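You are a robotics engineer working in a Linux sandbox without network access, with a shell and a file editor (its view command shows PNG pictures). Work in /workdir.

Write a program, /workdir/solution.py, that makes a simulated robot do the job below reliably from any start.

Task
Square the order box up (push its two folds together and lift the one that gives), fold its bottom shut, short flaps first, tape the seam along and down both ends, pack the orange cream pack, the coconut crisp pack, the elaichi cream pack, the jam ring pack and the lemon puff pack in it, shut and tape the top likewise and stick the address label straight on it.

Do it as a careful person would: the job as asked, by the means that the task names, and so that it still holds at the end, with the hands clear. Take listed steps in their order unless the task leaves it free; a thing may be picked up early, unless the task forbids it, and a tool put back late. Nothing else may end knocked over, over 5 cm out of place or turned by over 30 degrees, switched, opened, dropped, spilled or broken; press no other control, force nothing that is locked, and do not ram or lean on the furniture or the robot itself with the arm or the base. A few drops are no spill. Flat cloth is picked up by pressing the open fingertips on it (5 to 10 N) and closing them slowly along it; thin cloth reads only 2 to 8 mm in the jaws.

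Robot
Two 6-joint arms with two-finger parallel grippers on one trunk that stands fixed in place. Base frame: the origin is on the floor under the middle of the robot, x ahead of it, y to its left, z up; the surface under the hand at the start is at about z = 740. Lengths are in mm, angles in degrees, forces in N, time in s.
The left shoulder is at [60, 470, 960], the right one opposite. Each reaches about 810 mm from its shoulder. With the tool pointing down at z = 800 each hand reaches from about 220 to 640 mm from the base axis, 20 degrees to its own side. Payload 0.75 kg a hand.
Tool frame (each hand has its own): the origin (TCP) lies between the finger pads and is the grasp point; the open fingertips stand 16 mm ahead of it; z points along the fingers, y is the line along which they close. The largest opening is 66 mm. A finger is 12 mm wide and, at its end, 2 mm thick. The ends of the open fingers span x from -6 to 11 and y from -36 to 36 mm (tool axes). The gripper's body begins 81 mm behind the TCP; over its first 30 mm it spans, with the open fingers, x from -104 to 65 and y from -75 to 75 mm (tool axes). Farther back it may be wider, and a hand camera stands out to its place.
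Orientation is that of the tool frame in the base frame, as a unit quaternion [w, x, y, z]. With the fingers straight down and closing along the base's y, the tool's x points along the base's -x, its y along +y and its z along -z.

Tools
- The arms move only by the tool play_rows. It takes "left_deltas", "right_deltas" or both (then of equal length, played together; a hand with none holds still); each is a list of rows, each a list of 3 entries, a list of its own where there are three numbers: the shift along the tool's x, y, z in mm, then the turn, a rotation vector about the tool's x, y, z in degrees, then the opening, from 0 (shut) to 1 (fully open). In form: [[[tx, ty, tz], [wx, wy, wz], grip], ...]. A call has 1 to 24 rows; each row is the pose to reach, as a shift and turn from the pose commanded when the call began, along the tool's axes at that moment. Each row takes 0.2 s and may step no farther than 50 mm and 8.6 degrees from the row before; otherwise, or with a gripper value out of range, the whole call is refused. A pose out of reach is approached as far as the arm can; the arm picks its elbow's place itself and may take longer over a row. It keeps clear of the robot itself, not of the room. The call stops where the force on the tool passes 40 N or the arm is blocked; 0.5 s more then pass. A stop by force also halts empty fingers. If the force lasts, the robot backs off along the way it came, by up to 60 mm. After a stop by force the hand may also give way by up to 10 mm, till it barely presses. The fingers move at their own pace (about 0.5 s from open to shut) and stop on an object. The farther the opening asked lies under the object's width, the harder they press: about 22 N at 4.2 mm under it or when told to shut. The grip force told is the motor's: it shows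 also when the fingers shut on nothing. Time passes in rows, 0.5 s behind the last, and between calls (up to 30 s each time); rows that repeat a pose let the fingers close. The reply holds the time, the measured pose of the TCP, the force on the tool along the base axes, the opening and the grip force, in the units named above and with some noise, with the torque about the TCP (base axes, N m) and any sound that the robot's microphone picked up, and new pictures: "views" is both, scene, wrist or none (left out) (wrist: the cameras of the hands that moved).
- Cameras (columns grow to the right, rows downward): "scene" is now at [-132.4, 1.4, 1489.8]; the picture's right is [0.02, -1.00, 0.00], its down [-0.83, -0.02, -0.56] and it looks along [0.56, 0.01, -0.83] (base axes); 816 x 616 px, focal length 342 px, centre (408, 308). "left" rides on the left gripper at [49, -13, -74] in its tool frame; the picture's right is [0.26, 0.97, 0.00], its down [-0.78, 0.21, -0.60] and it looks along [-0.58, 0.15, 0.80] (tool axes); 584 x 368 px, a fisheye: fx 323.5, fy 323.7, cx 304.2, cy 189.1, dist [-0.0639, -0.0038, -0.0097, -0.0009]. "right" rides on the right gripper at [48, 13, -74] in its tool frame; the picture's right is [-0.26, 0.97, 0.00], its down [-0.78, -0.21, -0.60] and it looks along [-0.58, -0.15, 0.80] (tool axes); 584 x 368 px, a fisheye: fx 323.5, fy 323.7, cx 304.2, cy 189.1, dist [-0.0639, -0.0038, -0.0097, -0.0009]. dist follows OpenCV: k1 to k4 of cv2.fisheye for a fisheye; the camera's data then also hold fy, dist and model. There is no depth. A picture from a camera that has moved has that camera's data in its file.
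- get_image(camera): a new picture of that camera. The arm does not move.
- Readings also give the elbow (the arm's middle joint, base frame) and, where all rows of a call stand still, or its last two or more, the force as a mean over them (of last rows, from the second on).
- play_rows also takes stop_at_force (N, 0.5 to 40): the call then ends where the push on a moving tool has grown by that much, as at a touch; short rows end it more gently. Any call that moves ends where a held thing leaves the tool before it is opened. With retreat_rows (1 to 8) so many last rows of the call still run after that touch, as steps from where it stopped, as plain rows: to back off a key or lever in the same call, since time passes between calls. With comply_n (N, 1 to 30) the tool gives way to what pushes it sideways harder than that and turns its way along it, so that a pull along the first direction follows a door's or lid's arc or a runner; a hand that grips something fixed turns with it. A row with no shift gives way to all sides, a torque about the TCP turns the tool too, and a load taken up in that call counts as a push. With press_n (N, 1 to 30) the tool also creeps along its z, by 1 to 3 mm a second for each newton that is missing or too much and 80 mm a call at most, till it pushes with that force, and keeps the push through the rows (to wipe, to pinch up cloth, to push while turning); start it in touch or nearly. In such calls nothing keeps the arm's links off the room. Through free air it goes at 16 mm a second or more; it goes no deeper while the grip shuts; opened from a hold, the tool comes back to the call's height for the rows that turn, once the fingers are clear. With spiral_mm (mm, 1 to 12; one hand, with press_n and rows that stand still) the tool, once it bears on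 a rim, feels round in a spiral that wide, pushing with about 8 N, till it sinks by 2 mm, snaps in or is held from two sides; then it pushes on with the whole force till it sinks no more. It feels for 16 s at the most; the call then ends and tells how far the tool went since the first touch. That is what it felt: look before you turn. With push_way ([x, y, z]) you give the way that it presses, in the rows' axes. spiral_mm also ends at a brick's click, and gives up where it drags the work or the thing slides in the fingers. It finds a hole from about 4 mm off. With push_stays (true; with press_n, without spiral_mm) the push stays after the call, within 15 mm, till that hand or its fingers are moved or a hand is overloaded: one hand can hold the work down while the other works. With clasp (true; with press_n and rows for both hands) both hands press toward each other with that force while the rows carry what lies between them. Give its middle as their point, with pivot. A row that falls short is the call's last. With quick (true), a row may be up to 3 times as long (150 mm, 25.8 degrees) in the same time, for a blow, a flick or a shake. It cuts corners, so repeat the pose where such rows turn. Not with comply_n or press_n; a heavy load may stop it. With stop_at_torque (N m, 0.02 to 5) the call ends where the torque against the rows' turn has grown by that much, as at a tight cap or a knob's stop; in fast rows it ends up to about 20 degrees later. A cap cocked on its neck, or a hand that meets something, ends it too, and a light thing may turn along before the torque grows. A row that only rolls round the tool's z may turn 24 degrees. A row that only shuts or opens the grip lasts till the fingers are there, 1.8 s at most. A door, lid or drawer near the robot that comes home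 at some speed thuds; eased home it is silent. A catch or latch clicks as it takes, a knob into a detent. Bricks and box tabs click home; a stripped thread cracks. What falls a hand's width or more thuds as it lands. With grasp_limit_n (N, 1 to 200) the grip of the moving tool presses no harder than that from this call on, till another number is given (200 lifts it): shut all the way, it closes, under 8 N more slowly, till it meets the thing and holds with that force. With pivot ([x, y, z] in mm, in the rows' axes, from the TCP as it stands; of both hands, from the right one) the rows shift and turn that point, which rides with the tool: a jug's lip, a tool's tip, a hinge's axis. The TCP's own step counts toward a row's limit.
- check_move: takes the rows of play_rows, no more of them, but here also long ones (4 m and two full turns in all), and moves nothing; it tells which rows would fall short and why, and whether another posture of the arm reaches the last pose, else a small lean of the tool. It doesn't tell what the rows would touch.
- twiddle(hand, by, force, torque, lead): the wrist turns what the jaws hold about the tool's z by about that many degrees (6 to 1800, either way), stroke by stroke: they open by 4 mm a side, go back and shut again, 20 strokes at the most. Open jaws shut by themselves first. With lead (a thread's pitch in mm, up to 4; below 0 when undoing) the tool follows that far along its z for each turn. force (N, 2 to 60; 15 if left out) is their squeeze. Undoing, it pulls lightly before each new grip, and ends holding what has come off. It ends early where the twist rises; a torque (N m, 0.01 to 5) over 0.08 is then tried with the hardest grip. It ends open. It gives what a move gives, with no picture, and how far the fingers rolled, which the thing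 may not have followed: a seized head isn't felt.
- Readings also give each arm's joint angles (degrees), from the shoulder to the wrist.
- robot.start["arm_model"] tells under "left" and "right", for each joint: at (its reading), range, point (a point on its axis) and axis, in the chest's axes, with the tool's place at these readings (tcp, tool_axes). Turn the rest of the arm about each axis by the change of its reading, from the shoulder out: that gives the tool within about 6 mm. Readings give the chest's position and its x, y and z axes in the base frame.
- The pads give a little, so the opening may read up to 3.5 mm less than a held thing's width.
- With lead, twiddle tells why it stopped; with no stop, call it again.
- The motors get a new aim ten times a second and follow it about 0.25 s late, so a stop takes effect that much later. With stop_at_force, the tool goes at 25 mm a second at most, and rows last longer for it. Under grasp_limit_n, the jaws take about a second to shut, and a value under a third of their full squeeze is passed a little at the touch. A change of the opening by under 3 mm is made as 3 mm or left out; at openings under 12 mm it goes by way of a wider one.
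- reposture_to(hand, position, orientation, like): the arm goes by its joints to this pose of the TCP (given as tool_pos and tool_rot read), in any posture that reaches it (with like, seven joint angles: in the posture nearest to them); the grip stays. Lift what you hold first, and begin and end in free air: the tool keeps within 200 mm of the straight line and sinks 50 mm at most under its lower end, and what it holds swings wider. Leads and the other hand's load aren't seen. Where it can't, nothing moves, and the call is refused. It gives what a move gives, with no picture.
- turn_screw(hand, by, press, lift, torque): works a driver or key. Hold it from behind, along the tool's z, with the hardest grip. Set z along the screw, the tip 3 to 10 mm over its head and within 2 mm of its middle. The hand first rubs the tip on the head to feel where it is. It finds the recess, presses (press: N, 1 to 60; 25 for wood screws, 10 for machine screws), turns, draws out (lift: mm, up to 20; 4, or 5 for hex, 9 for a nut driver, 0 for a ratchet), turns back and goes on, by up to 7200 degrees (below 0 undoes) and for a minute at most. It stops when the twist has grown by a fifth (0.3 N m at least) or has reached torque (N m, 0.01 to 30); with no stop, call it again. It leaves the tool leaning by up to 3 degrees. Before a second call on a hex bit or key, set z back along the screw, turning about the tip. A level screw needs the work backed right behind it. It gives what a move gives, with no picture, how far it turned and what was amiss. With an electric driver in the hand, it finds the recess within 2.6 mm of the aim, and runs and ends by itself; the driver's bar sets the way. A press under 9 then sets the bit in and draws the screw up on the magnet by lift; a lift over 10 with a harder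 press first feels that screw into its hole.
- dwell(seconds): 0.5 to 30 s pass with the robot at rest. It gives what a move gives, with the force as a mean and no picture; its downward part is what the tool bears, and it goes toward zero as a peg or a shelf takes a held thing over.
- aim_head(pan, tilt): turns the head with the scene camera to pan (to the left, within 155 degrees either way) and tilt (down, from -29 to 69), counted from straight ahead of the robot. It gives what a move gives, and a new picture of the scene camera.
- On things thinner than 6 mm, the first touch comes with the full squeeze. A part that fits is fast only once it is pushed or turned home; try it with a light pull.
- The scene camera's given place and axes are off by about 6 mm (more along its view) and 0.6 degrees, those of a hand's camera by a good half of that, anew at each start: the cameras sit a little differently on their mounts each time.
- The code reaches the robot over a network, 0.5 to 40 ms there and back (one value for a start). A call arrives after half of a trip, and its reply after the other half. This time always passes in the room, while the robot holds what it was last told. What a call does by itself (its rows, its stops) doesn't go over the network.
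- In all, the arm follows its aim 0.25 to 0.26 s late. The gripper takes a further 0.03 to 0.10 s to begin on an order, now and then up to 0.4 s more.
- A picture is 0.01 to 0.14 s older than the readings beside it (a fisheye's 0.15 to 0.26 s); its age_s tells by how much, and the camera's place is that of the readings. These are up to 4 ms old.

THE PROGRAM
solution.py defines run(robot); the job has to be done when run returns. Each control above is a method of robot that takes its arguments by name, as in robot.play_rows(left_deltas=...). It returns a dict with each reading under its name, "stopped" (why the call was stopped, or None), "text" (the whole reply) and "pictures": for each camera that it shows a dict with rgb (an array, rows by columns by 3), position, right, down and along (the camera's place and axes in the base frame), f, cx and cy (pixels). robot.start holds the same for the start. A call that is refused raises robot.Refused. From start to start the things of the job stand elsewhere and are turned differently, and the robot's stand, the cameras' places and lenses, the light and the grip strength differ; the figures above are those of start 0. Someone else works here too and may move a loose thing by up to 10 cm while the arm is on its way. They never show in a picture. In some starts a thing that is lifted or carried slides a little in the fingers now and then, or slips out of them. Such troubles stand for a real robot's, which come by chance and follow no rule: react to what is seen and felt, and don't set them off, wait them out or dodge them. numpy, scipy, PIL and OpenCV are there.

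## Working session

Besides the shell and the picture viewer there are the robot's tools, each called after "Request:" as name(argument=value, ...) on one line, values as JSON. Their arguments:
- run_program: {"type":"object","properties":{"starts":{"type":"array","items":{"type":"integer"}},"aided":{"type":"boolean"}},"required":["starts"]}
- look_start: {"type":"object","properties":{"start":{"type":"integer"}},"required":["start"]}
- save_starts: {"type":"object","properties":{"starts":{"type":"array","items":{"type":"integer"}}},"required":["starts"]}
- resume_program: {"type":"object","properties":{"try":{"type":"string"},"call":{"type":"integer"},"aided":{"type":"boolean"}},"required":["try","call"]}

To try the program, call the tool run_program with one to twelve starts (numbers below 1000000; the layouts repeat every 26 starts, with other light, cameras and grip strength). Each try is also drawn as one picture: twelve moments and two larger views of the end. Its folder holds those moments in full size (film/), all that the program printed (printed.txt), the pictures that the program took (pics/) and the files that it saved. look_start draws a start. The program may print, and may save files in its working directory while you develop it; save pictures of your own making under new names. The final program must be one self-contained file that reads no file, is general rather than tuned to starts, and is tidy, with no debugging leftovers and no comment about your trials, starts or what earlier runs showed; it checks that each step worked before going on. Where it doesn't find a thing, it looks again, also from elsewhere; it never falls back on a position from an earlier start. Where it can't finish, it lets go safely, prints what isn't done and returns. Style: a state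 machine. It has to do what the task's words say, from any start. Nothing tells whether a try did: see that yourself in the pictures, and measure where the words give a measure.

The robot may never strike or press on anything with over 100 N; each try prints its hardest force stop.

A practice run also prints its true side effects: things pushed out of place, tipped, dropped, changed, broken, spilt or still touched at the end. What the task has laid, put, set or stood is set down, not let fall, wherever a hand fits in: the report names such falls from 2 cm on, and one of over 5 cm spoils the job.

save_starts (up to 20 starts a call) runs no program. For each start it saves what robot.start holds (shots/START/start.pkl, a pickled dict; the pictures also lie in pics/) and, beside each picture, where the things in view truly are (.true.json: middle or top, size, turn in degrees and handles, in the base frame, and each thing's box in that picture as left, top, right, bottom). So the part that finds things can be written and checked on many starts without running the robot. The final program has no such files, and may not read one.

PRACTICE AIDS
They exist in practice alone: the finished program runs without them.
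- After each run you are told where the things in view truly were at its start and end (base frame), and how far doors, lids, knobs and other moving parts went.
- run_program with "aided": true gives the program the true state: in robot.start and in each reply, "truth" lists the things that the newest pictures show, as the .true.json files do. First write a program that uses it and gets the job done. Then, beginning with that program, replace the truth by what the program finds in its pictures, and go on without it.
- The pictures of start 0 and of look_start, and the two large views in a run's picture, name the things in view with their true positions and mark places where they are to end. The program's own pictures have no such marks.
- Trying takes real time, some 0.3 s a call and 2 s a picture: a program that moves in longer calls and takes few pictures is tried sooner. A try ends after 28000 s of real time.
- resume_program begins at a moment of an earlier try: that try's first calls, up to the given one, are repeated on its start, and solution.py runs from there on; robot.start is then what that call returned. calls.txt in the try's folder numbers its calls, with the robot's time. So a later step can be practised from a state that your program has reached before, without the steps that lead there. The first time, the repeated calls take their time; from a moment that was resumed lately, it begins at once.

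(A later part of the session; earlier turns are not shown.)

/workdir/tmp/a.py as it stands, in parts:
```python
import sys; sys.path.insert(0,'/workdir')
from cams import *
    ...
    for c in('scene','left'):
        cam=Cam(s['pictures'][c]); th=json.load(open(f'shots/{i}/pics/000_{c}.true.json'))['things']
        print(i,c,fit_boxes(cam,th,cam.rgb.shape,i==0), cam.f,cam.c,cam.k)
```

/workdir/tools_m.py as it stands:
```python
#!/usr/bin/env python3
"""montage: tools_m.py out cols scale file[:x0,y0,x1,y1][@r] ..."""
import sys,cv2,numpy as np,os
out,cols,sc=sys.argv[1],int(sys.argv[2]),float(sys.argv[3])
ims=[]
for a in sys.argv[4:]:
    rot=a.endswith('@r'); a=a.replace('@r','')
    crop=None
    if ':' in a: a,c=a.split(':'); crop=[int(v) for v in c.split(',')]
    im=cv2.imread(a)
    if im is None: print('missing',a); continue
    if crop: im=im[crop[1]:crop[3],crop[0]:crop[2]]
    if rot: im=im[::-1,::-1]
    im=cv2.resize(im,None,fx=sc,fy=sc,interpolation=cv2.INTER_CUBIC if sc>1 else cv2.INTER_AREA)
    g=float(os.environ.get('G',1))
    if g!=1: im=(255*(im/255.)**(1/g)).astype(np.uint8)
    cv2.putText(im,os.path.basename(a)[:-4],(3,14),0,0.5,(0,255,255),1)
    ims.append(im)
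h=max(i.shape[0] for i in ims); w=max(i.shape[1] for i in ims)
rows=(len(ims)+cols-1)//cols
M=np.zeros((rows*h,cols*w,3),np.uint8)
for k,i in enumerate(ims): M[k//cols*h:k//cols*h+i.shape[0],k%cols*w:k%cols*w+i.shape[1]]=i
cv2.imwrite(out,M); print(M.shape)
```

```bash
cd /workdir; cat > dev.py <<'E'
import numpy as np, pickle, json, os, sys
from scipy.spatial.transform import Rotation as Rot
np.set_printoptions(precision=1,suppress=True,linewidth=200)
A=lambda *v: np.array(v,float)
X,Y,Z=np.eye(3)
def unit(v): v=np.array(v,float); return v/np.linalg.norm(v)
def quat(R):
    q=Rot.from_matrix(R).as_quat(); return [float(q[3]),float(q[0]),float(q[1]),float(q[2])]
def mat(q): return Rot.from_quat([q[1],q[2],q[3],q[0]]).as_matrix()
def rv(v): return Rot.from_rotvec(np.radians(v)).as_matrix()
def rvec(R): return np.degrees(Rot.from_matrix(R).as_rotvec())
def sind(a): return np.sin(np.radians(a))
def cosd(a): return np.cos(np.radians(a))
def frame(z,y):
    z=unit(z); y=np.array(y,float); y=unit(y-z*(y@z))
    return np.column_stack([np.cross(y,z),y,z])
def framex(z,x):
    z=unit(z); x=np.array(x,float); x=unit(x-z*(x@z))
    return np.column_stack([x,np.cross(z,x),z])
SH={'left':A(60,470,960),'right':A(60,-470,960)}
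def ik(hand,p,R):
    """all elbow-up solutions (waist(+ to left), shoulder, elbow, roll, pitch, roll) or []"""
    w=p-200*R[:,2]-SH[hand]; r=np.hypot(w[0],w[1]); d=np.linalg.norm(w)
    if d>605.5: return []
    q1=np.degrees(np.arctan2(w[1],w[0]))
    a=np.degrees(np.arccos((305.9**2+d*d-300**2)/(2*305.9*d))); e=180-np.degrees(np.arccos((305.9**2+300**2-d*d)/(2*305.9*300)))
    up=np.degrees(np.arctan2(r,w[2]))-a; q2=up-11.25; q3=e+11.25
    F=rv([0,0,q1])@rv([0,q2+q3-90,0]); M=F.T@np.column_stack([R[:,2],R[:,1],-R[:,0]])
    e=Rot.from_matrix(M).as_euler('XYX',degrees=True); wr=lambda v:(v+180)%360-180
    return [A(q1,q2,q3,e[0],e[1],e[2]),A(q1,q2,q3,wr(e[0]+180),-e[1],wr(e[2]+180))]
class Hand:
    def __init__(s,name,r):
        s.name=name; s.read(r); s.p=s.mp.copy(); s.R=s.mR.copy(); s.grip=min(1,s.opening/66)
    def read(s,r):
        n=s.name; s.mp=np.array(r[n+'_tool_pos']); s.mR=mat(r[n+'_tool_rot']); s.opening=r[n+'_opening']
        s.F=np.array(r[n+'_wrist_force']); s.T=np.array(r[n+'_ft_torque']); s.q=np.array(r[n+'_joint angles'])[[0,1,3,4,5,6]]
    def __str__(s): return f'{s.name[0].upper()} m{s.mp} e{s.mp-s.p} er{rvec(s.mR@s.R.T)} F{s.F} o{s.opening} q{s.q.round().astype(int)}'
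class Bot:
    def __init__(s,robot,resume=None):
        s.robot=robot; s.Refused=robot.Refused; s.n=0; s.log=[]; s.last=robot.start; s.truth={}; s.pics={}
        s.L=Hand('left',robot.start); s.R=Hand('right',robot.start); s.verbose=True
        if resume:
            log=pickle.load(open(f'/workdir/runs/{resume[0]}/log.pkl','rb'))
            s.log=[e for e in log if e['n']<=resume[1]]; e=s.log[-1]; s.n=e['n']
            for h in(s.L,s.R): h.p,h.R,h.grip=e['cmd'][h.name]
        s.take(robot.start)
    def take(s,r):
        if 'left_tool_pos' in r: s.last=r; s.L.read(r); s.R.read(r)
        if r.get('truth'): s.truth.update({t['name'].replace('order box ',''):t for t in r['truth']}); s.now={t['name'].replace('order box ',''):t for t in r['truth']}
        s.pics.update(r.get('pictures') or {})
    def call(s,name,**k):
        s.n+=1
        r=getattr(s.robot,name)(**k); s.take(r)
        s.log.append(dict(n=s.n,name=name,k=k,r={a:b for a,b in r.items() if a!='pictures'})); s.save()
        return r
    def save(s):
        s.log[-1]['cmd']={h.name:(h.p.copy(),h.R.copy(),h.grip) for h in(s.L,s.R)}
        pickle.dump(s.log,open('log.pkl','wb'))
    def show(s,hs,r):
        if s.verbose:
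            ex={k:v for k,v in r.items() if k not in('text','pictures','truth','time','stopped') and not k.startswith(('left_','right_','chest','head')) and 'joints allow' not in k}
            print(s.n,f't{r.get("time")}',' | '.join(map(str,hs)),r['stopped'] or '',ex or '')
    def pic(s,c='scene'):
        r=s.call('get_image',camera=c); print(s.n,'pic',c); return r['pictures'][c]
    def head(s,pan,tilt): r=s.call('aim_head',pan=pan,tilt=tilt); print(s.n,'head'); return r['pictures']['scene']
    def repost(s,h,p,R,like=None):
        k=dict(like=like) if like is not None else {}
        r=s.call('reposture_to',hand=h.name,position=[float(v) for v in p],orientation=quat(R),**k)
        h.p,h.R=np.array(p,float),R.copy(); s.save(); s.show([h],r); return r
    def move(s,*moves,step=30,turn=7,hold=0,**k):
        """moves: (hand,[(p,R,grip),...]); None keeps. Waypoint lists of equal length are synchronised."""
        nw=max(len(w) for _,w in moves); rows={h.name:[] for h,_ in moves}; cur={h.name:(h.p,h.R,h.grip) for h,_ in moves}
        for i in range(nw):
            nxt={};n=1
            for h,w in moves:
                c=cur[h.name]; t=list(w[min(i,len(w)-1)])+[None]*2
                t=tuple(c[j] if t[j] is None else t[j] for j in range(3)); nxt[h.name]=(np.array(t[0],float),t[1],t[2])
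                n=max(n,int(np.ceil(np.linalg.norm(t[0]-c[0])/step-1e-6)),int(np.ceil(np.linalg.norm(rvec(c[1].T@t[1]))/turn-1e-6)))
            for h,_ in moves:
                c,t=cur[h.name],nxt[h.name]; w=rvec(c[1].T@t[1])
                rows[h.name]+=[(c[0]+(t[0]-c[0])*j/n,c[1]@rv(w*j/n),t[2]) for j in range(1,n+1)]
            cur=nxt
        for h,_ in moves: rows[h.name]+=[rows[h.name][-1]]*hold
        N=len(rows[moves[0][0].name]); views=k.pop('views',None)
        for i in range(0,N,24):
            a={h.name+'_deltas':[[(h.R.T@(p-h.p)).tolist(),rvec(h.R.T@R).tolist(),float(g)] for p,R,g in rows[h.name][i:i+24]] for h,_ in moves}
            if views and i+24>=N: a['views']=views
            off={h.name:(h.p-h.mp,h.R@h.mR.T) for h,_ in moves}
            r=s.call('play_rows',**a,**k)
            for h,_ in moves:
                h.p,h.R,h.grip=rows[h.name][i:i+24][-1]
                if r['stopped'] or 'press_n' in k: h.p=h.mp+off[h.name][0]; h.R=off[h.name][1]@h.mR
            s.save(); s.show([h for h,_ in moves],r)
            if r['stopped']: break
        return r
    def go(s,h,p=None,R=None,g=None,**k): return s.move((h,[(p,R,g)]),**k)
    def by(s,h,d,g=None,**k): return s.go(h,h.p+np.array(d,float),None,g,**k)
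    def settle(s,h,p,R,n=1):
        for _ in range(n): s.go(h,h.p+(p-h.mp),R@h.mR.T@h.R)
    def tell(s,*names):
        for n,t in s.now.items():
            if any(k in n for k in names): print('   T',n,{k:v for k,v in t.items() if k not in('name','box','moves','shut_open','foot_top_z')})
E
cat > solution.py <<'E'
import sys; sys.path.insert(0,'/workdir')
from dev import *
def run(robot):
    b=Bot(robot); L,R=b.L,b.R
    b.repost(R,A(330,-400,1000),frame(-Z,Y))
    b.head(0,50); b.tell('gun')
    g=b.truth['red tape gun']; G=rv([0,0,g['yaw']]); u,v,w=G.T
    p=np.array(g['handles'][0])+u*25; Rg=frame(-Z,v)
    print(ik('right',p,Rg))
    b.go(R,p+Z*90,Rg,0.75); b.settle(R,p+Z*90,Rg); b.pic('right')
    b.by(R,-Z*90,step=15); b.pic('right'); 
    b.by(R,0*Z,g=0,hold=3,views='wrist'); b.tell('gun')
    print(b.last['text'])
    b.by(R,Z*60,step=10,views='both'); b.tell('gun')
    b.by(R,Z*200,step=20,views='both'); b.tell('gun')
    # gun pointing down, tool along +y
    Rv=frame(Y,X)
    print(ik('right',A(400,-80,1050),Rv))
    b.go(R,A(400,-80,1070),Rv,views='both'); b.tell('gun')
E

```

```text
(no output)
```

Request:
run_program(starts=[5], aided=true)

```text
start 5: the program ran to its end; ended at 18 s after 11 calls; force stops 0; side effects: order gun is still touched; order gun does not stay where it was left; picture: runs/005_start5/film.png
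truly, at the start (base frame, mm): order box middle [420.0, 103.0, 742.0], turned -90.0 degrees; orange cream pack middle [312.0, 358.0, 766.0], turned -85.0 degrees; order box inside top [373.0, 103.0, 833.0], turned -90.0 degrees; coconut crisp pack middle [375.0, 368.0, 766.0], turned -88.0 degrees; elaichi cream pack middle [439.0, 366.0, 766.0], turned -84.0 degrees; jam ring pack middle [503.0, 376.0, 766.0], turned -87.0 degrees; lemon puff pack middle [567.0, 375.0, 766.0], turned -85.0 degrees; address label middle [637.0, -190.0, 815.0], turned -90.0 degrees; order box back bottom flap middle [322.0, -78.0, 752.0], turned to 0.0 degrees (shut 90.0, open 0.0); order box back wall middle [421.0, -77.0, 752.0], turned to 178.0 degrees (shut 90.0, open 0.0); order box front bottom flap middle [321.0, 102.0, 742.0], turned to 0.0 degrees (shut 90.0, open 0.0); order box left bottom flap middle [325.0, 142.0, 749.0], turned to 0.0 degrees (shut 90.0, open 0.0); order box left wall middle [420.0, 143.0, 749.0], turned to 2.0 degrees (shut 90.0, open 0.0); order box back top flap middle [520.0, -76.0, 752.0], turned to 0.0 degrees (shut 90.0, open 0.0); order box front top flap middle [519.0, 104.0, 742.0], turned to 0.0 degrees (shut 90.0, open 0.0); order tray middle [439.0, 369.0, 746.0], turned -86.0 degrees
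truly, at the end (base frame, mm): order box middle [420.0, 103.0, 742.0], turned -90.0 degrees; orange cream pack middle [312.0, 358.0, 766.0], turned -85.0 degrees; order box inside top [373.0, 103.0, 833.0], turned -90.0 degrees; coconut crisp pack middle [375.0, 368.0, 766.0], turned -88.0 degrees; elaichi cream pack middle [439.0, 366.0, 766.0], turned -84.0 degrees; jam ring pack middle [503.0, 376.0, 766.0], turned -87.0 degrees; lemon puff pack middle [567.0, 375.0, 766.0], turned -85.0 degrees; address label middle [637.0, -190.0, 815.0], turned -90.0 degrees; red tape gun middle [424.0, -32.0, 1017.0], turned 91.0 degrees; order tray middle [439.0, 369.0, 746.0], turned -86.0 degrees; order box back wall middle [421.0, -77.0, 752.0], turned to 178.0 degrees (shut 90.0, open 0.0); order box back bottom flap middle [322.0, -78.0, 752.0], turned to 0.0 degrees (shut 90.0, open 0.0); order box back top flap middle [520.0, -76.0, 752.0], turned to 0.0 degrees (shut 90.0, open 0.0); order box front bottom flap middle [321.0, 102.0, 742.0], turned to 0.0 degrees (shut 90.0, open 0.0); order box left wall middle [420.0, 143.0, 749.0], turned to 2.0 degrees (shut 90.0, open 0.0); order box front top flap middle [519.0, 104.0, 742.0], turned to 0.0 degrees (shut 90.0, open 0.0)
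truly, parts that move: order box back bottom flap turns from 90 (shut) to 0 (open) degrees: 0 at the start, 0 to 0 on the way, 0 at the end; order box back wall turns from 90 (shut) to 0 (open) degrees: 178 at the start, 178 to 178 on the way, 178 at the end; order box front bottom flap turns from 90 (shut) to 0 (open) degrees: 0 at the start, 0 to 0 on the way, 0 at the end; order box left bottom flap turns from 90 (shut) to 0 (open) degrees: 0 at the start, 0 to 0 on the way, 0 at the end; order box left wall turns from 90 (shut) to 0 (open) degrees: 2 at the start, 2 to 2 on the way, 2 at the end; order box back top flap turns from 90 (shut) to 0 (open) degrees: 0 at the start, 0 to 0 on the way, 0 at the end; order box front top flap turns from 90 (shut) to 0 (open) degrees: 0 at the start, 0 to 0 on the way, 0 at the end; order box left top flap turns from 90 (shut) to 0 (open) degrees: 0 at the start, 0 to 0 on the way, 0 at the end
 22.6,  122.1, -180. ,  -35.3, -156.4])]
3 t5.2 R m[ 354.1 -305.3  856.3] e[-4.8 -4.9 -2.7] er[-0.5  1.2 -0. ] F[-1.6 -1.5  0.3] o49.9 q[ 29  10 120   0  52  23]  
4 t6.2 R m[ 359.6 -299.   858. ] e[-4.  -3.5 -3.7] er[-0.3  1.   0. ] F[-2.6 -1.3  0.7] o49.9 q[ 30  10 119   0  51  24]  
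5 pic right
6 t7.9 R m[ 364.  -297.4  770.1] e[ 0.4 -1.9 -1.6] er[-0.1  0.3 -0.1] F[0.9 1.4 1.6] o49.9 q[ 30  23 122   0  35  24]  
7 pic right
8 t9.4 R m[ 363.7 -297.5  769.6] e[ 0.1 -2.  -2.1] er[-0.4  0.2 -0.2] F[0.7 0.4 7.9] o21.8 q[ 30  23 122   0  35  24]  
   T red tape gun {'centre': [425.0, -274.0, 769.0], 'size': [307.0, 125.0, 58.0], 'yaw': 5.0, 'tilt': 0, 'handles': [[334.0, -299.0, 769.0]]}
time: 9.4
left_tool_pos: [359.3, 453.6, 1012.2]
left_tool_rot: [-0.007, 0.0, 1.0, 0.002]
left_wrist_force: [0.7, 0.6, 0.0]
left_mean force: [0.37, 0.1, 0.24]
left_ft_torque: [-0.04, 0.04, -0.01]
left_opening: 66.0
left_finger_force: 0.1
left_joint angles: [3.3, -9.8, 0.0, 110.2, -0.2, 80.5, 3.3]
left_elbow: [66.9, 469.9, 1266.1]
right_tool_pos: [363.7, -297.5, 769.6]
right_tool_rot: [0.009, -0.051, 0.999, 0.001]
right_wrist_force: [0.7, 0.4, 7.9]
right_mean force: [0.81, 0.44, 5.53]
right_ft_torque: [-0.1, 0.13, -0.04]
right_opening: 21.8
right_finger_force: 24.1
right_joint angles: [29.8, 22.8, 0.0, 121.6, -0.5, 34.6, 24.2]
right_elbow: [209.0, -385.0, 1213.0]
right joints allow a turn about the tool's z of: [150.0, -200.0]
chest position: [-0.1, -0.0, 960.1]
chest axes: [[1.0, 0.0, 0.0001], [0.0, 1.0, -0.0001], [-0.0001, 0.0001, 1.0]]
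head pan, tilt: [-0.1, 50.0]
9 t11.2 R m[ 353.5 -302.3  816.4] e[-10.1  -6.8 -15.3] er[-1.4  2.3 -0.1] F[-0.3 -0.2 -6. ] o21.8 q[ 30  15 121   0  45  24]  
   T red tape gun {'centre': [415.0, -279.0, 801.0], 'size': [307.0, 125.0, 58.0], 'yaw': 5.0, 'tilt': 13, 'handles': [[325.0, -304.0, 822.0]]}
10 t13.7 R m[ 361.2 -295.7 1013.1] e[ -2.4  -0.2 -18.6] er[-1.5  2.6  0. ] F[ 1.1  0.2 -5.7] o21.6 q[ 30   0 100   0  82  24]  
   T red tape gun {'centre': [391.0, -273.0, 947.0], 'size': [307.0, 125.0, 58.0], 'yaw': 9.0, 'tilt': 65, 'handles': [[354.0, -296.0, 1032.0]]}
[array([ 29.2,  17.7, 108.7, 108.3,  66.9,  49.9]), array([  29.2,   17.7,  108.7,  -71.7,  -66.9, -130.1])]
11 t17.9 R m[ 398.9  -79.8 1058.9] e[ -1.1   0.2 -11.1] er[-1.7  1.1  0.6] F[ 0.1 -0.5 -2.7] o21.6 q[ 29  16 108 105  66  54]  
   T red tape gun {'centre': [424.0, -32.0, 1017.0], 'size': [307.0, 125.0, 58.0], 'yaw': 91.0, 'tilt': 137, 'handles': [[407.0, -100.0, 1082.0]]}
```

```bash
cd /workdir; cat > last.sh <<'E'
#!/bin/bash
# prints printed.txt of the newest run and montages its pictures: last.sh [cols scale glob]
D=$(ls -d /workdir/runs/* | tail -1); ln -sfn $D /workdir/last; echo $D; cut -c1-${W:-260} $D/printed.txt | tail -${N:-80}
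E
chmod +x last.sh; ./last.sh; ls last/pics | grep png | tr '\n' ' '
```

```text
/workdir/runs/005_start5
1 t2.4 R m[ 329.8 -398.8  994.3] e[-0.2  1.2 -5.7] er[-0.3  1.   0.1] F[2.8 0.9 1.7] o66.0 q[ 15 -13 116   0  77  15]  
2 head
   T red tape gun {'centre': [425.0, -276.0, 769.0], 'size': [307.0, 125.0, 58.0], 'yaw': 6.0, 'tilt': 0, 'handles': [[334.0, -303.0, 769.0]]}
[array([ 29.6,  22.6, 122.1,  -0. ,  35.3,  23.6]), array([  29.6,   22.6,  122.1, -180. ,  -35.3, -156.4])]
3 t5.2 R m[ 354.1 -305.3  856.3] e[-4.8 -4.9 -2.7] er[-0.5  1.2 -0. ] F[-1.6 -1.5  0.3] o49.9 q[ 29  10 120   0  52  23]  
4 t6.2 R m[ 359.6 -299.   858. ] e[-4.  -3.5 -3.7] er[-0.3  1.   0. ] F[-2.6 -1.3  0.7] o49.9 q[ 30  10 119   0  51  24]  
5 pic right
6 t7.9 R m[ 364.  -297.4  770.1] e[ 0.4 -1.9 -1.6] er[-0.1  0.3 -0.1] F[0.9 1.4 1.6] o49.9 q[ 30  23 122   0  35  24]  
7 pic right
8 t9.4 R m[ 363.7 -297.5  769.6] e[ 0.1 -2.  -2.1] er[-0.4  0.2 -0.2] F[0.7 0.4 7.9] o21.8 q[ 30  23 122   0  35  24]  
   T red tape gun {'centre': [425.0, -274.0, 769.0], 'size': [307.0, 125.0, 58.0], 'yaw': 5.0, 'tilt': 0, 'handles': [[334.0, -299.0, 769.0]]}
time: 9.4
left_tool_pos: [359.3, 453.6, 1012.2]
left_tool_rot: [-0.007, 0.0, 1.0, 0.002]
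left_wrist_force: [0.7, 0.6, 0.0]
left_mean force: [0.37, 0.1, 0.24]
left_ft_torque: [-0.04, 0.04, -0.01]
left_opening: 66.0
left_finger_force: 0.1
left_joint angles: [3.3, -9.8, 0.0, 110.2, -0.2, 80.5, 3.3]
left_elbow: [66.9, 469.9, 1266.1]
right_tool_pos: [363.7, -297.5, 769.6]
right_tool_rot: [0.009, -0.051, 0.999, 0.001]
right_wrist_force: [0.7, 0.4, 7.9]
right_mean force: [0.81, 0.44, 5.53]
right_ft_torque: [-0.1, 0.13, -0.04]
right_opening: 21.8
right_finger_force: 24.1
right_joint angles: [29.8, 22.8, 0.0, 121.6, -0.5, 34.6, 24.2]
right_elbow: [209.0, -385.0, 1213.0]
right joints allow a turn about the tool's z of: [150.0, -200.0]
chest position: [-0.1, -0.0, 960.1]
chest axes: [[1.0, 0.0, 0.0001], [0.0, 1.0, -0.0001], [-0.0001, 0.0001, 1.0]]
head pan, tilt: [-0.1, 50.0]
9 t11.2 R m[ 353.5 -302.3  816.4] e[-10.1  -6.8 -15.3] er[-1.4  2.3 -0.1] F[-0.3 -0.2 -6. ] o21.8 q[ 30  15 121   0  45  24]  
   T red tape gun {'centre': [415.0, -279.0, 801.0], 'size': [307.0, 125.0, 58.0], 'yaw': 5.0, 'tilt': 13, 'handles': [[325.0, -304.0, 822.0]]}
10 t13.7 R m[ 361.2 -295.7 1013.1] e[ -2.4  -0.2 -18.6] er[-1.5  2.6  0. ] F[ 1.1  0.2 -5.7] o21.6 q[ 30   0 100   0  82  24]  
   T red tape gun {'centre': [391.0, -273.0, 947.0], 'size': [307.0, 125.0, 58.0], 'yaw': 9.0, 'tilt': 65, 'handles': [[354.0, -296.0, 1032.0]]}
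[array([ 29.2,  17.7, 108.7, 108.3,  66.9,  49.9]), array([  29.2,   17.7,  108.7,  -71.7,  -66.9, -130.1])]
11 t17.9 R m[ 398.9  -79.8 1058.9] e[ -1.1   0.2 -11.1] er[-1.7  1.1  0.6] F[ 0.1 -0.5 -2.7] o21.6 q[ 29  16 108 105  66  54]  
   T red tape gun {'centre': [424.0, -32.0, 1017.0], 'size': [307.0, 125.0, 58.0], 'yaw': 91.0, 'tilt': 137, 'handles': [[407.0, -100.0, 1082.0]]}
000_left.png 000_right.png 000_scene.png 002_scene.png 005_right.png 007_right.png 008_right.png 010_right.png 010_scene.png 011_right.png 011_scene.png 012_right.png 012_scene.png 
```

```bash
cd /workdir; cat last/calls.txt; P=last/pics; G=1.3 ./tools_m.py tmp/m.png 3 0.9 $P/007_right.png@r $P/008_right.png@r $P/010_right.png@r $P/011_right.png@r $P/012_right.png@r $P/012_scene.png:200,120,784,488
```

```text
1 2.4 s reposture_to
2 3.5 s aim_head
3 5.2 s play_rows
4 6.2 s play_rows
5 6.2 s get_image
6 7.9 s play_rows
7 7.9 s get_image
8 9.4 s play_rows
9 11.2 s play_rows
10 13.7 s play_rows
11 17.9 s play_rows
(662, 1578, 3)
```

View /workdir/tmp/m.png

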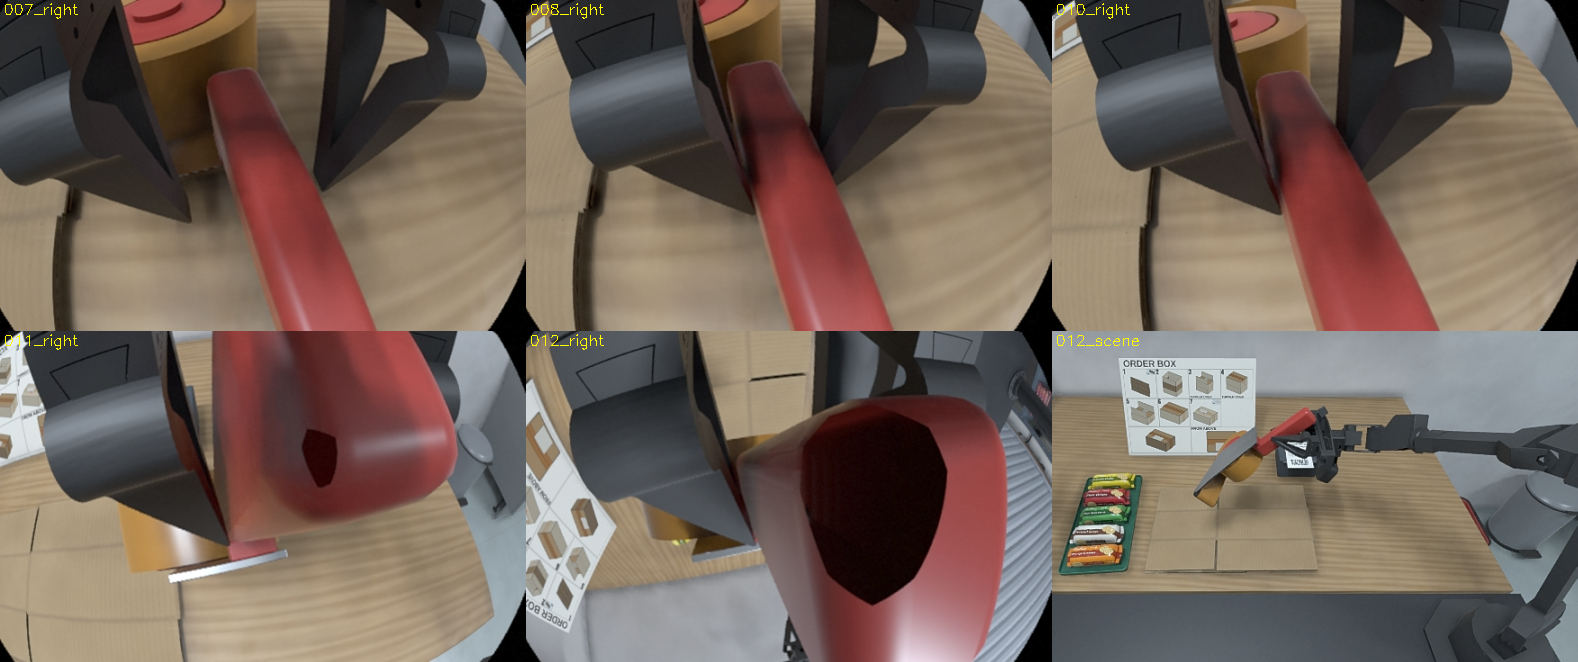

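```bash
cd /workdir; python3 - <<'E'
s=open('dev.py').read()
s=s.replace("class Hand:","""import builtins
_out=[None]
def print(*a):
    if _out[0] is None: return builtins.print(*a)
    builtins.print(*a,file=_out[0],flush=True)
def lookpose(hand,target,direction,dist,up=(0,0,1)):
    s=-1 if hand=='left' else 1
    cam=np.array([48.5,13*s,-74]); al=unit([-0.58,-0.15*s,0.8]); dn=unit([-0.78,-0.21*s,-0.6])
    R=frame(direction,up)@frame(al,dn).T
    return np.array(target)-unit(direction)*dist-R@cam,R
class Hand:""")
s=s.replace("        s.robot=robot; s.Refused","        _out[0]=open('out.txt','w')\n        s.robot=robot; s.Refused")
s=s.replace("        s.pics.update(r.get('pictures') or {})","""        s.pics.update(r.get('pictures') or {})
        for c,d in (r.get('pictures') or {}).items():
            import cv2
            os.makedirs('p',exist_ok=True); f=f'p/{s.n:03d}_{c}'; cv2.imwrite(f+'.png',d['rgb'][...,::-1]); pickle.dump({a:b for a,b in d.items() if a!='rgb'},open(f+'.pkl','wb'))""")
s=s.replace("r=getattr(s.robot,name)(**k); s.take(r)","""try: r=getattr(s.robot,name)(**k)
        except s.Refused as e:
            s.n-=1; print('REFUSED',name,e); raise
        s.take(r)""")
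open('dev.py','w').write(s)
E
sed -i 's/printed.txt | tail/printed.txt $D\/out.txt | tail/' last.sh
cat > solution.py <<'E'
import sys; sys.path.insert(0,'/workdir')
from dev import *
def run(robot):
    b=Bot(robot); L,R=b.L,b.R
    b.head(0,50)
    c=A(400,0,960)
    b.repost(L,*lookpose('left',c+A(0,0,60),-Y,260,Z))
    for y,g in((Y,1),(X,0.33),(-Y,0.33),(-X,0.0)):
        b.repost(R,c,frame(-Z,y)); b.go(R,g=g,hold=2); b.pic('left')
    b.repost(L,A(330,400,1050),frame(-Z,Y))
    b.repost(R,A(330,-400,1000),frame(-Z,Y))
    for du,dz,inc in((38,-10,0),(38,-10,30),(38,-10,45),(38,-8,55)):
        b.pic(); b.tell('gun')
        g=b.truth['red tape gun']; G=rv([0,0,g['yaw']]); u,v,w=G.T
        p=np.array(g['handles'][0])+u*du+Z*dz; Rg=frame(-Z*cosd(inc)+u*sind(inc),v)
        print('grasp',du,dz,inc,ik('right',p,Rg))
        b.go(R,p+Z*70,Rg,0.6); b.settle(R,p+Z*70,Rg)
        b.by(R,-Z*70,step=15)
        b.by(R,0*Z,g=0,hold=3,views='wrist'); b.tell('gun')
        b.by(R,A(3,2,80),step=8,hold=5,views='both'); b.tell('gun')
        b.by(R,-A(3,2,80),step=8); b.go(R,g=0.6,hold=1); b.by(R,Z*80)
E

```

```text
(no output)
```

Request:
run_program(starts=[5], aided=true)

```text
start 5: the program crashed; ended at 3 s after 3 calls; force stops 0; side effects: none; picture: runs/006_start5/film.png
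truly, at the start (base frame, mm): order box middle [420.0, 103.0, 742.0], turned -90.0 degrees; orange cream pack middle [312.0, 358.0, 766.0], turned -85.0 degrees; order box inside top [373.0, 103.0, 833.0], turned -90.0 degrees; coconut crisp pack middle [375.0, 368.0, 766.0], turned -88.0 degrees; elaichi cream pack middle [439.0, 366.0, 766.0], turned -84.0 degrees; jam ring pack middle [503.0, 376.0, 766.0], turned -87.0 degrees; lemon puff pack middle [567.0, 375.0, 766.0], turned -85.0 degrees; address label middle [637.0, -190.0, 815.0], turned -90.0 degrees; order box back bottom flap middle [322.0, -78.0, 752.0], turned to 0.0 degrees (shut 90.0, open 0.0); order box back wall middle [421.0, -77.0, 752.0], turned to 178.0 degrees (shut 90.0, open 0.0); order box front bottom flap middle [321.0, 102.0, 742.0], turned to 0.0 degrees (shut 90.0, open 0.0); order box left bottom flap middle [325.0, 142.0, 749.0], turned to 0.0 degrees (shut 90.0, open 0.0); order box left wall middle [420.0, 143.0, 749.0], turned to 2.0 degrees (shut 90.0, open 0.0); order box back top flap middle [520.0, -76.0, 752.0], turned to 0.0 degrees (shut 90.0, open 0.0); order box front top flap middle [519.0, 104.0, 742.0], turned to 0.0 degrees (shut 90.0, open 0.0); order tray middle [439.0, 369.0, 746.0], turned -86.0 degrees
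truly, at the end (base frame, mm): order box middle [420.0, 103.0, 742.0], turned -90.0 degrees; orange cream pack middle [312.0, 358.0, 766.0], turned -85.0 degrees; order box inside top [373.0, 103.0, 833.0], turned -90.0 degrees; coconut crisp pack middle [375.0, 368.0, 766.0], turned -88.0 degrees; elaichi cream pack middle [439.0, 366.0, 766.0], turned -84.0 degrees; jam ring pack middle [503.0, 376.0, 766.0], turned -87.0 degrees; lemon puff pack middle [567.0, 375.0, 766.0], turned -85.0 degrees; address label middle [637.0, -190.0, 815.0], turned -90.0 degrees; order box back bottom flap middle [322.0, -78.0, 752.0], turned to 0.0 degrees (shut 90.0, open 0.0); order box back wall middle [421.0, -77.0, 752.0], turned to 178.0 degrees (shut 90.0, open 0.0); order box front bottom flap middle [321.0, 102.0, 742.0], turned to 0.0 degrees (shut 90.0, open 0.0); order box left wall middle [420.0, 143.0, 749.0], turned to 2.0 degrees (shut 90.0, open 0.0); order box left bottom flap middle [325.0, 142.0, 749.0], turned to 0.0 degrees (shut 90.0, open 0.0); order box left top flap middle [515.0, 144.0, 749.0], turned to 0.0 degrees (shut 90.0, open 0.0); order box back top flap middle [520.0, -76.0, 752.0], turned to 0.0 degrees (shut 90.0, open 0.0); order box front top flap middle [519.0, 104.0, 742.0], turned to 0.0 degrees (shut 90.0, open 0.0)
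truly, parts that move: order box back bottom flap turns from 90 (shut) to 0 (open) degrees: 0 at the start, 0 to 0 on the way, 0 at the end; order box back wall turns from 90 (shut) to 0 (open) degrees: 178 at the start, 178 to 178 on the way, 178 at the end; order box front bottom flap turns from 90 (shut) to 0 (open) degrees: 0 at the start, 0 to 0 on the way, 0 at the end; order box left bottom flap turns from 90 (shut) to 0 (open) degrees: 0 at the start, 0 to 0 on the way, 0 at the end; order box left wall turns from 90 (shut) to 0 (open) degrees: 2 at the start, 2 to 2 on the way, 2 at the end; order box back top flap turns from 90 (shut) to 0 (open) degrees: 0 at the start, 0 to 0 on the way, 0 at the end; order box front top flap turns from 90 (shut) to 0 (open) degrees: 0 at the start, 0 to 0 on the way, 0 at the end; order box left top flap turns from 90 (shut) to 0 (open) degrees: 0 at the start, 0 to 0 on the way, 0 at the end
Traceback (most recent call last):
  File "solution.py", line 9, in run
    b.repost(R,c,frame(-Z,y)); b.go(R,g=g,hold=2); b.pic('left')
    ~~~~~~~~^^^^^^^^^^^^^^^^^
  File "/workdir/dev.py", line 85, in repost
    r=s.call('reposture_to',hand=h.name,position=[float(v) for v in p],orientation=quat(R),**k)
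  File "/workdir/dev.py", line 67, in call
    try: r=getattr(s.robot,name)(**k)
           ~~~~~~~~~~~~~~~~~~~~~^^^^^
Refused: it found no way there; nothing moved
```

```bash
cd /workdir; ./last.sh; ls last/p | grep png | tr '\n' ' '; G=1.8 ./tools_m.py tmp/m.png 2 1.3 $(ls last/p/*left.png | grep -v 000_ | sed 's/$/@r/')
```

```text
/workdir/runs/006_start5
Traceback (most recent call last):
  File "solution.py", line 9, in run
    b.repost(R,c,frame(-Z,y)); b.go(R,g=g,hold=2); b.pic('left')
    ~~~~~~~~^^^^^^^^^^^^^^^^^
  File "/workdir/dev.py", line 85, in repost
    r=s.call('reposture_to',hand=h.name,position=[float(v) for v in p],orientation=quat(R),**k)
  File "/workdir/dev.py", line 67, in call
    try: r=getattr(s.robot,name)(**k)
           ~~~~~~~~~~~~~~~~~~~~~^^^^^
Refused: it found no way there; nothing moved
1 head
2 t3.4 L m[ 397.3  173.9 1007.8] e[-3.2  3.2 -8. ] er[ 0.9  0.9 -0.1] F[-2.4  1.7 -0.5] o66.0 q[  22    6  108   59   59 -112]  
REFUSED reposture_to it found no way there; nothing moved
000_left.png 000_right.png 000_scene.png 001_scene.png Traceback (most recent call last):
  File "/workdir/./tools_m.py", line 19, in <module>
    h=max(i.shape[0] for i in ims); w=max(i.shape[1] for i in ims)
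ValueError: max() iterable argument is empty
```

View /workdir/tmp/m.png

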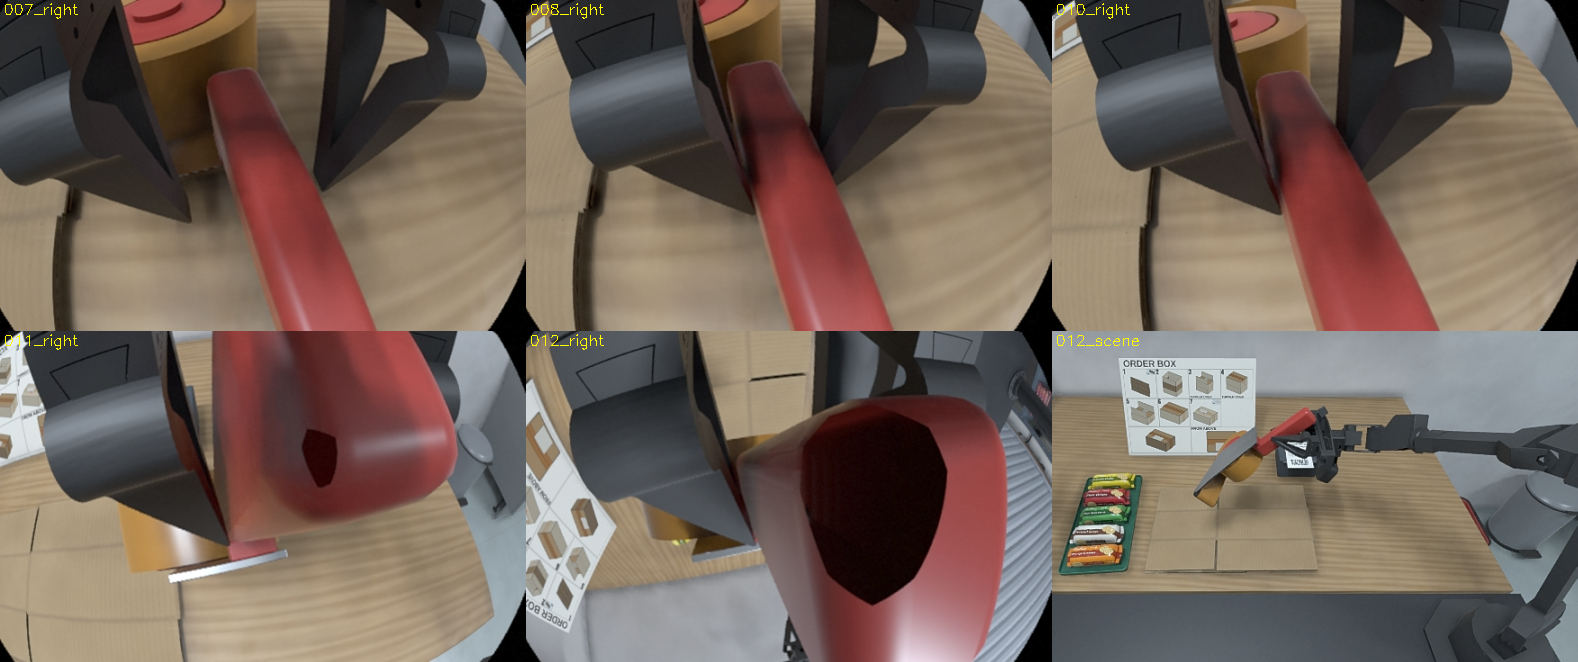

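```bash
cd /workdir; sed -i 's/c=A(400,0,960)/c=A(370,-70,930)/; s/    b.head(0,50)/    b.head(0,50); b.repost(R,c,frame(-Z,Y))/' solution.py; python3 - <<'E'
s=open('/workdir/solution.py').read()
s=s.replace("    b.head(0,50); b.repost(R,c,frame(-Z,Y))\n    c=A(370,-70,930)","    c=A(370,-70,930); b.head(0,50); b.repost(R,c,frame(-Z,Y))")
open('/workdir/solution.py','w').write(s)
E
```

```text
(no output)
```

Request:
run_program(starts=[5], aided=true)

```text
start 5: the program ran to its end; ended at 79 s after 53 calls; force stops 1, the hardest at 43 N; side effects: none; picture: runs/007_start5/film.png
truly, at the start (base frame, mm): order box middle [420.0, 103.0, 742.0], turned -90.0 degrees; orange cream pack middle [312.0, 358.0, 766.0], turned -85.0 degrees; order box inside top [373.0, 103.0, 833.0], turned -90.0 degrees; coconut crisp pack middle [375.0, 368.0, 766.0], turned -88.0 degrees; elaichi cream pack middle [439.0, 366.0, 766.0], turned -84.0 degrees; jam ring pack middle [503.0, 376.0, 766.0], turned -87.0 degrees; lemon puff pack middle [567.0, 375.0, 766.0], turned -85.0 degrees; address label middle [637.0, -190.0, 815.0], turned -90.0 degrees; order box back bottom flap middle [322.0, -78.0, 752.0], turned to 0.0 degrees (shut 90.0, open 0.0); order box back wall middle [421.0, -77.0, 752.0], turned to 178.0 degrees (shut 90.0, open 0.0); order box front bottom flap middle [321.0, 102.0, 742.0], turned to 0.0 degrees (shut 90.0, open 0.0); order box left bottom flap middle [325.0, 142.0, 749.0], turned to 0.0 degrees (shut 90.0, open 0.0); order box left wall middle [420.0, 143.0, 749.0], turned to 2.0 degrees (shut 90.0, open 0.0); order box back top flap middle [520.0, -76.0, 752.0], turned to 0.0 degrees (shut 90.0, open 0.0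); order box front top flap middle [519.0, 104.0, 742.0], turned to 0.0 degrees (shut 90.0, open 0.0); order tray middle [439.0, 369.0, 746.0], turned -86.0 degrees
truly, at the end (base frame, mm): orange cream pack middle [312.0, 358.0, 766.0], turned -85.0 degrees; order box inside top [373.0, 103.0, 833.0], turned -90.0 degrees; coconut crisp pack middle [375.0, 368.0, 766.0], turned -88.0 degrees; elaichi cream pack middle [439.0, 366.0, 766.0], turned -84.0 degrees; jam ring pack middle [503.0, 376.0, 766.0], turned -87.0 degrees; lemon puff pack middle [567.0, 375.0, 766.0], turned -85.0 degrees; address label middle [637.0, -190.0, 815.0], turned -90.0 degrees; red tape gun middle [446.0, -299.0, 769.0], turned -7.0 degrees; order box right wall middle [422.0, -117.0, 745.0], turned to 2.0 degrees (shut 90.0, open 0.0); order box back wall middle [421.0, -77.0, 752.0], turned to 178.0 degrees (shut 90.0, open 0.0); order box right top flap middle [517.0, -117.0, 745.0], turned to -0.0 degrees (shut 90.0, open 0.0); order box back bottom flap middle [322.0, -78.0, 752.0], turned to 0.0 degrees (shut 90.0, open 0.0); order box back top flap middle [520.0, -76.0, 752.0], turned to 0.0 degrees (shut 90.0, open 0.0); label feeder middle [663.0, -190.0, 777.0], turned -90.0 degrees; order tray middle [439.0, 369.0, 746.0], turned -86.0 degrees; order box left bottom flap middle [325.0, 142.0, 749.0], turned to 0.0 degrees (shut 90.0, open 0.0)
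truly, parts that move: order box back bottom flap turns from 90 (shut) to 0 (open) degrees: 0 at the start, 0 to 0 on the way, 0 at the end; order box back wall turns from 90 (shut) to 0 (open) degrees: 178 at the start, 178 to 178 on the way, 178 at the end; order box front bottom flap turns from 90 (shut) to 0 (open) degrees: 0 at the start, 0 to 0 on the way, 0 at the end; order box left bottom flap turns from 90 (shut) to 0 (open) degrees: 0 at the start, 0 to 0 on the way, 0 at the end; order box left wall turns from 90 (shut) to 0 (open) degrees: 2 at the start, 2 to 2 on the way, 2 at the end; order box back top flap turns from 90 (shut) to 0 (open) degrees: 0 at the start, 0 to 0 on the way, 0 at the end; order box front top flap turns from 90 (shut) to 0 (open) degrees: 0 at the start, 0 to 0 on the way, 0 at the end; order box left top flap turns from 90 (shut) to 0 (open) degrees: 0 at the start, 0 to 0 on the way, 0 at the end
```

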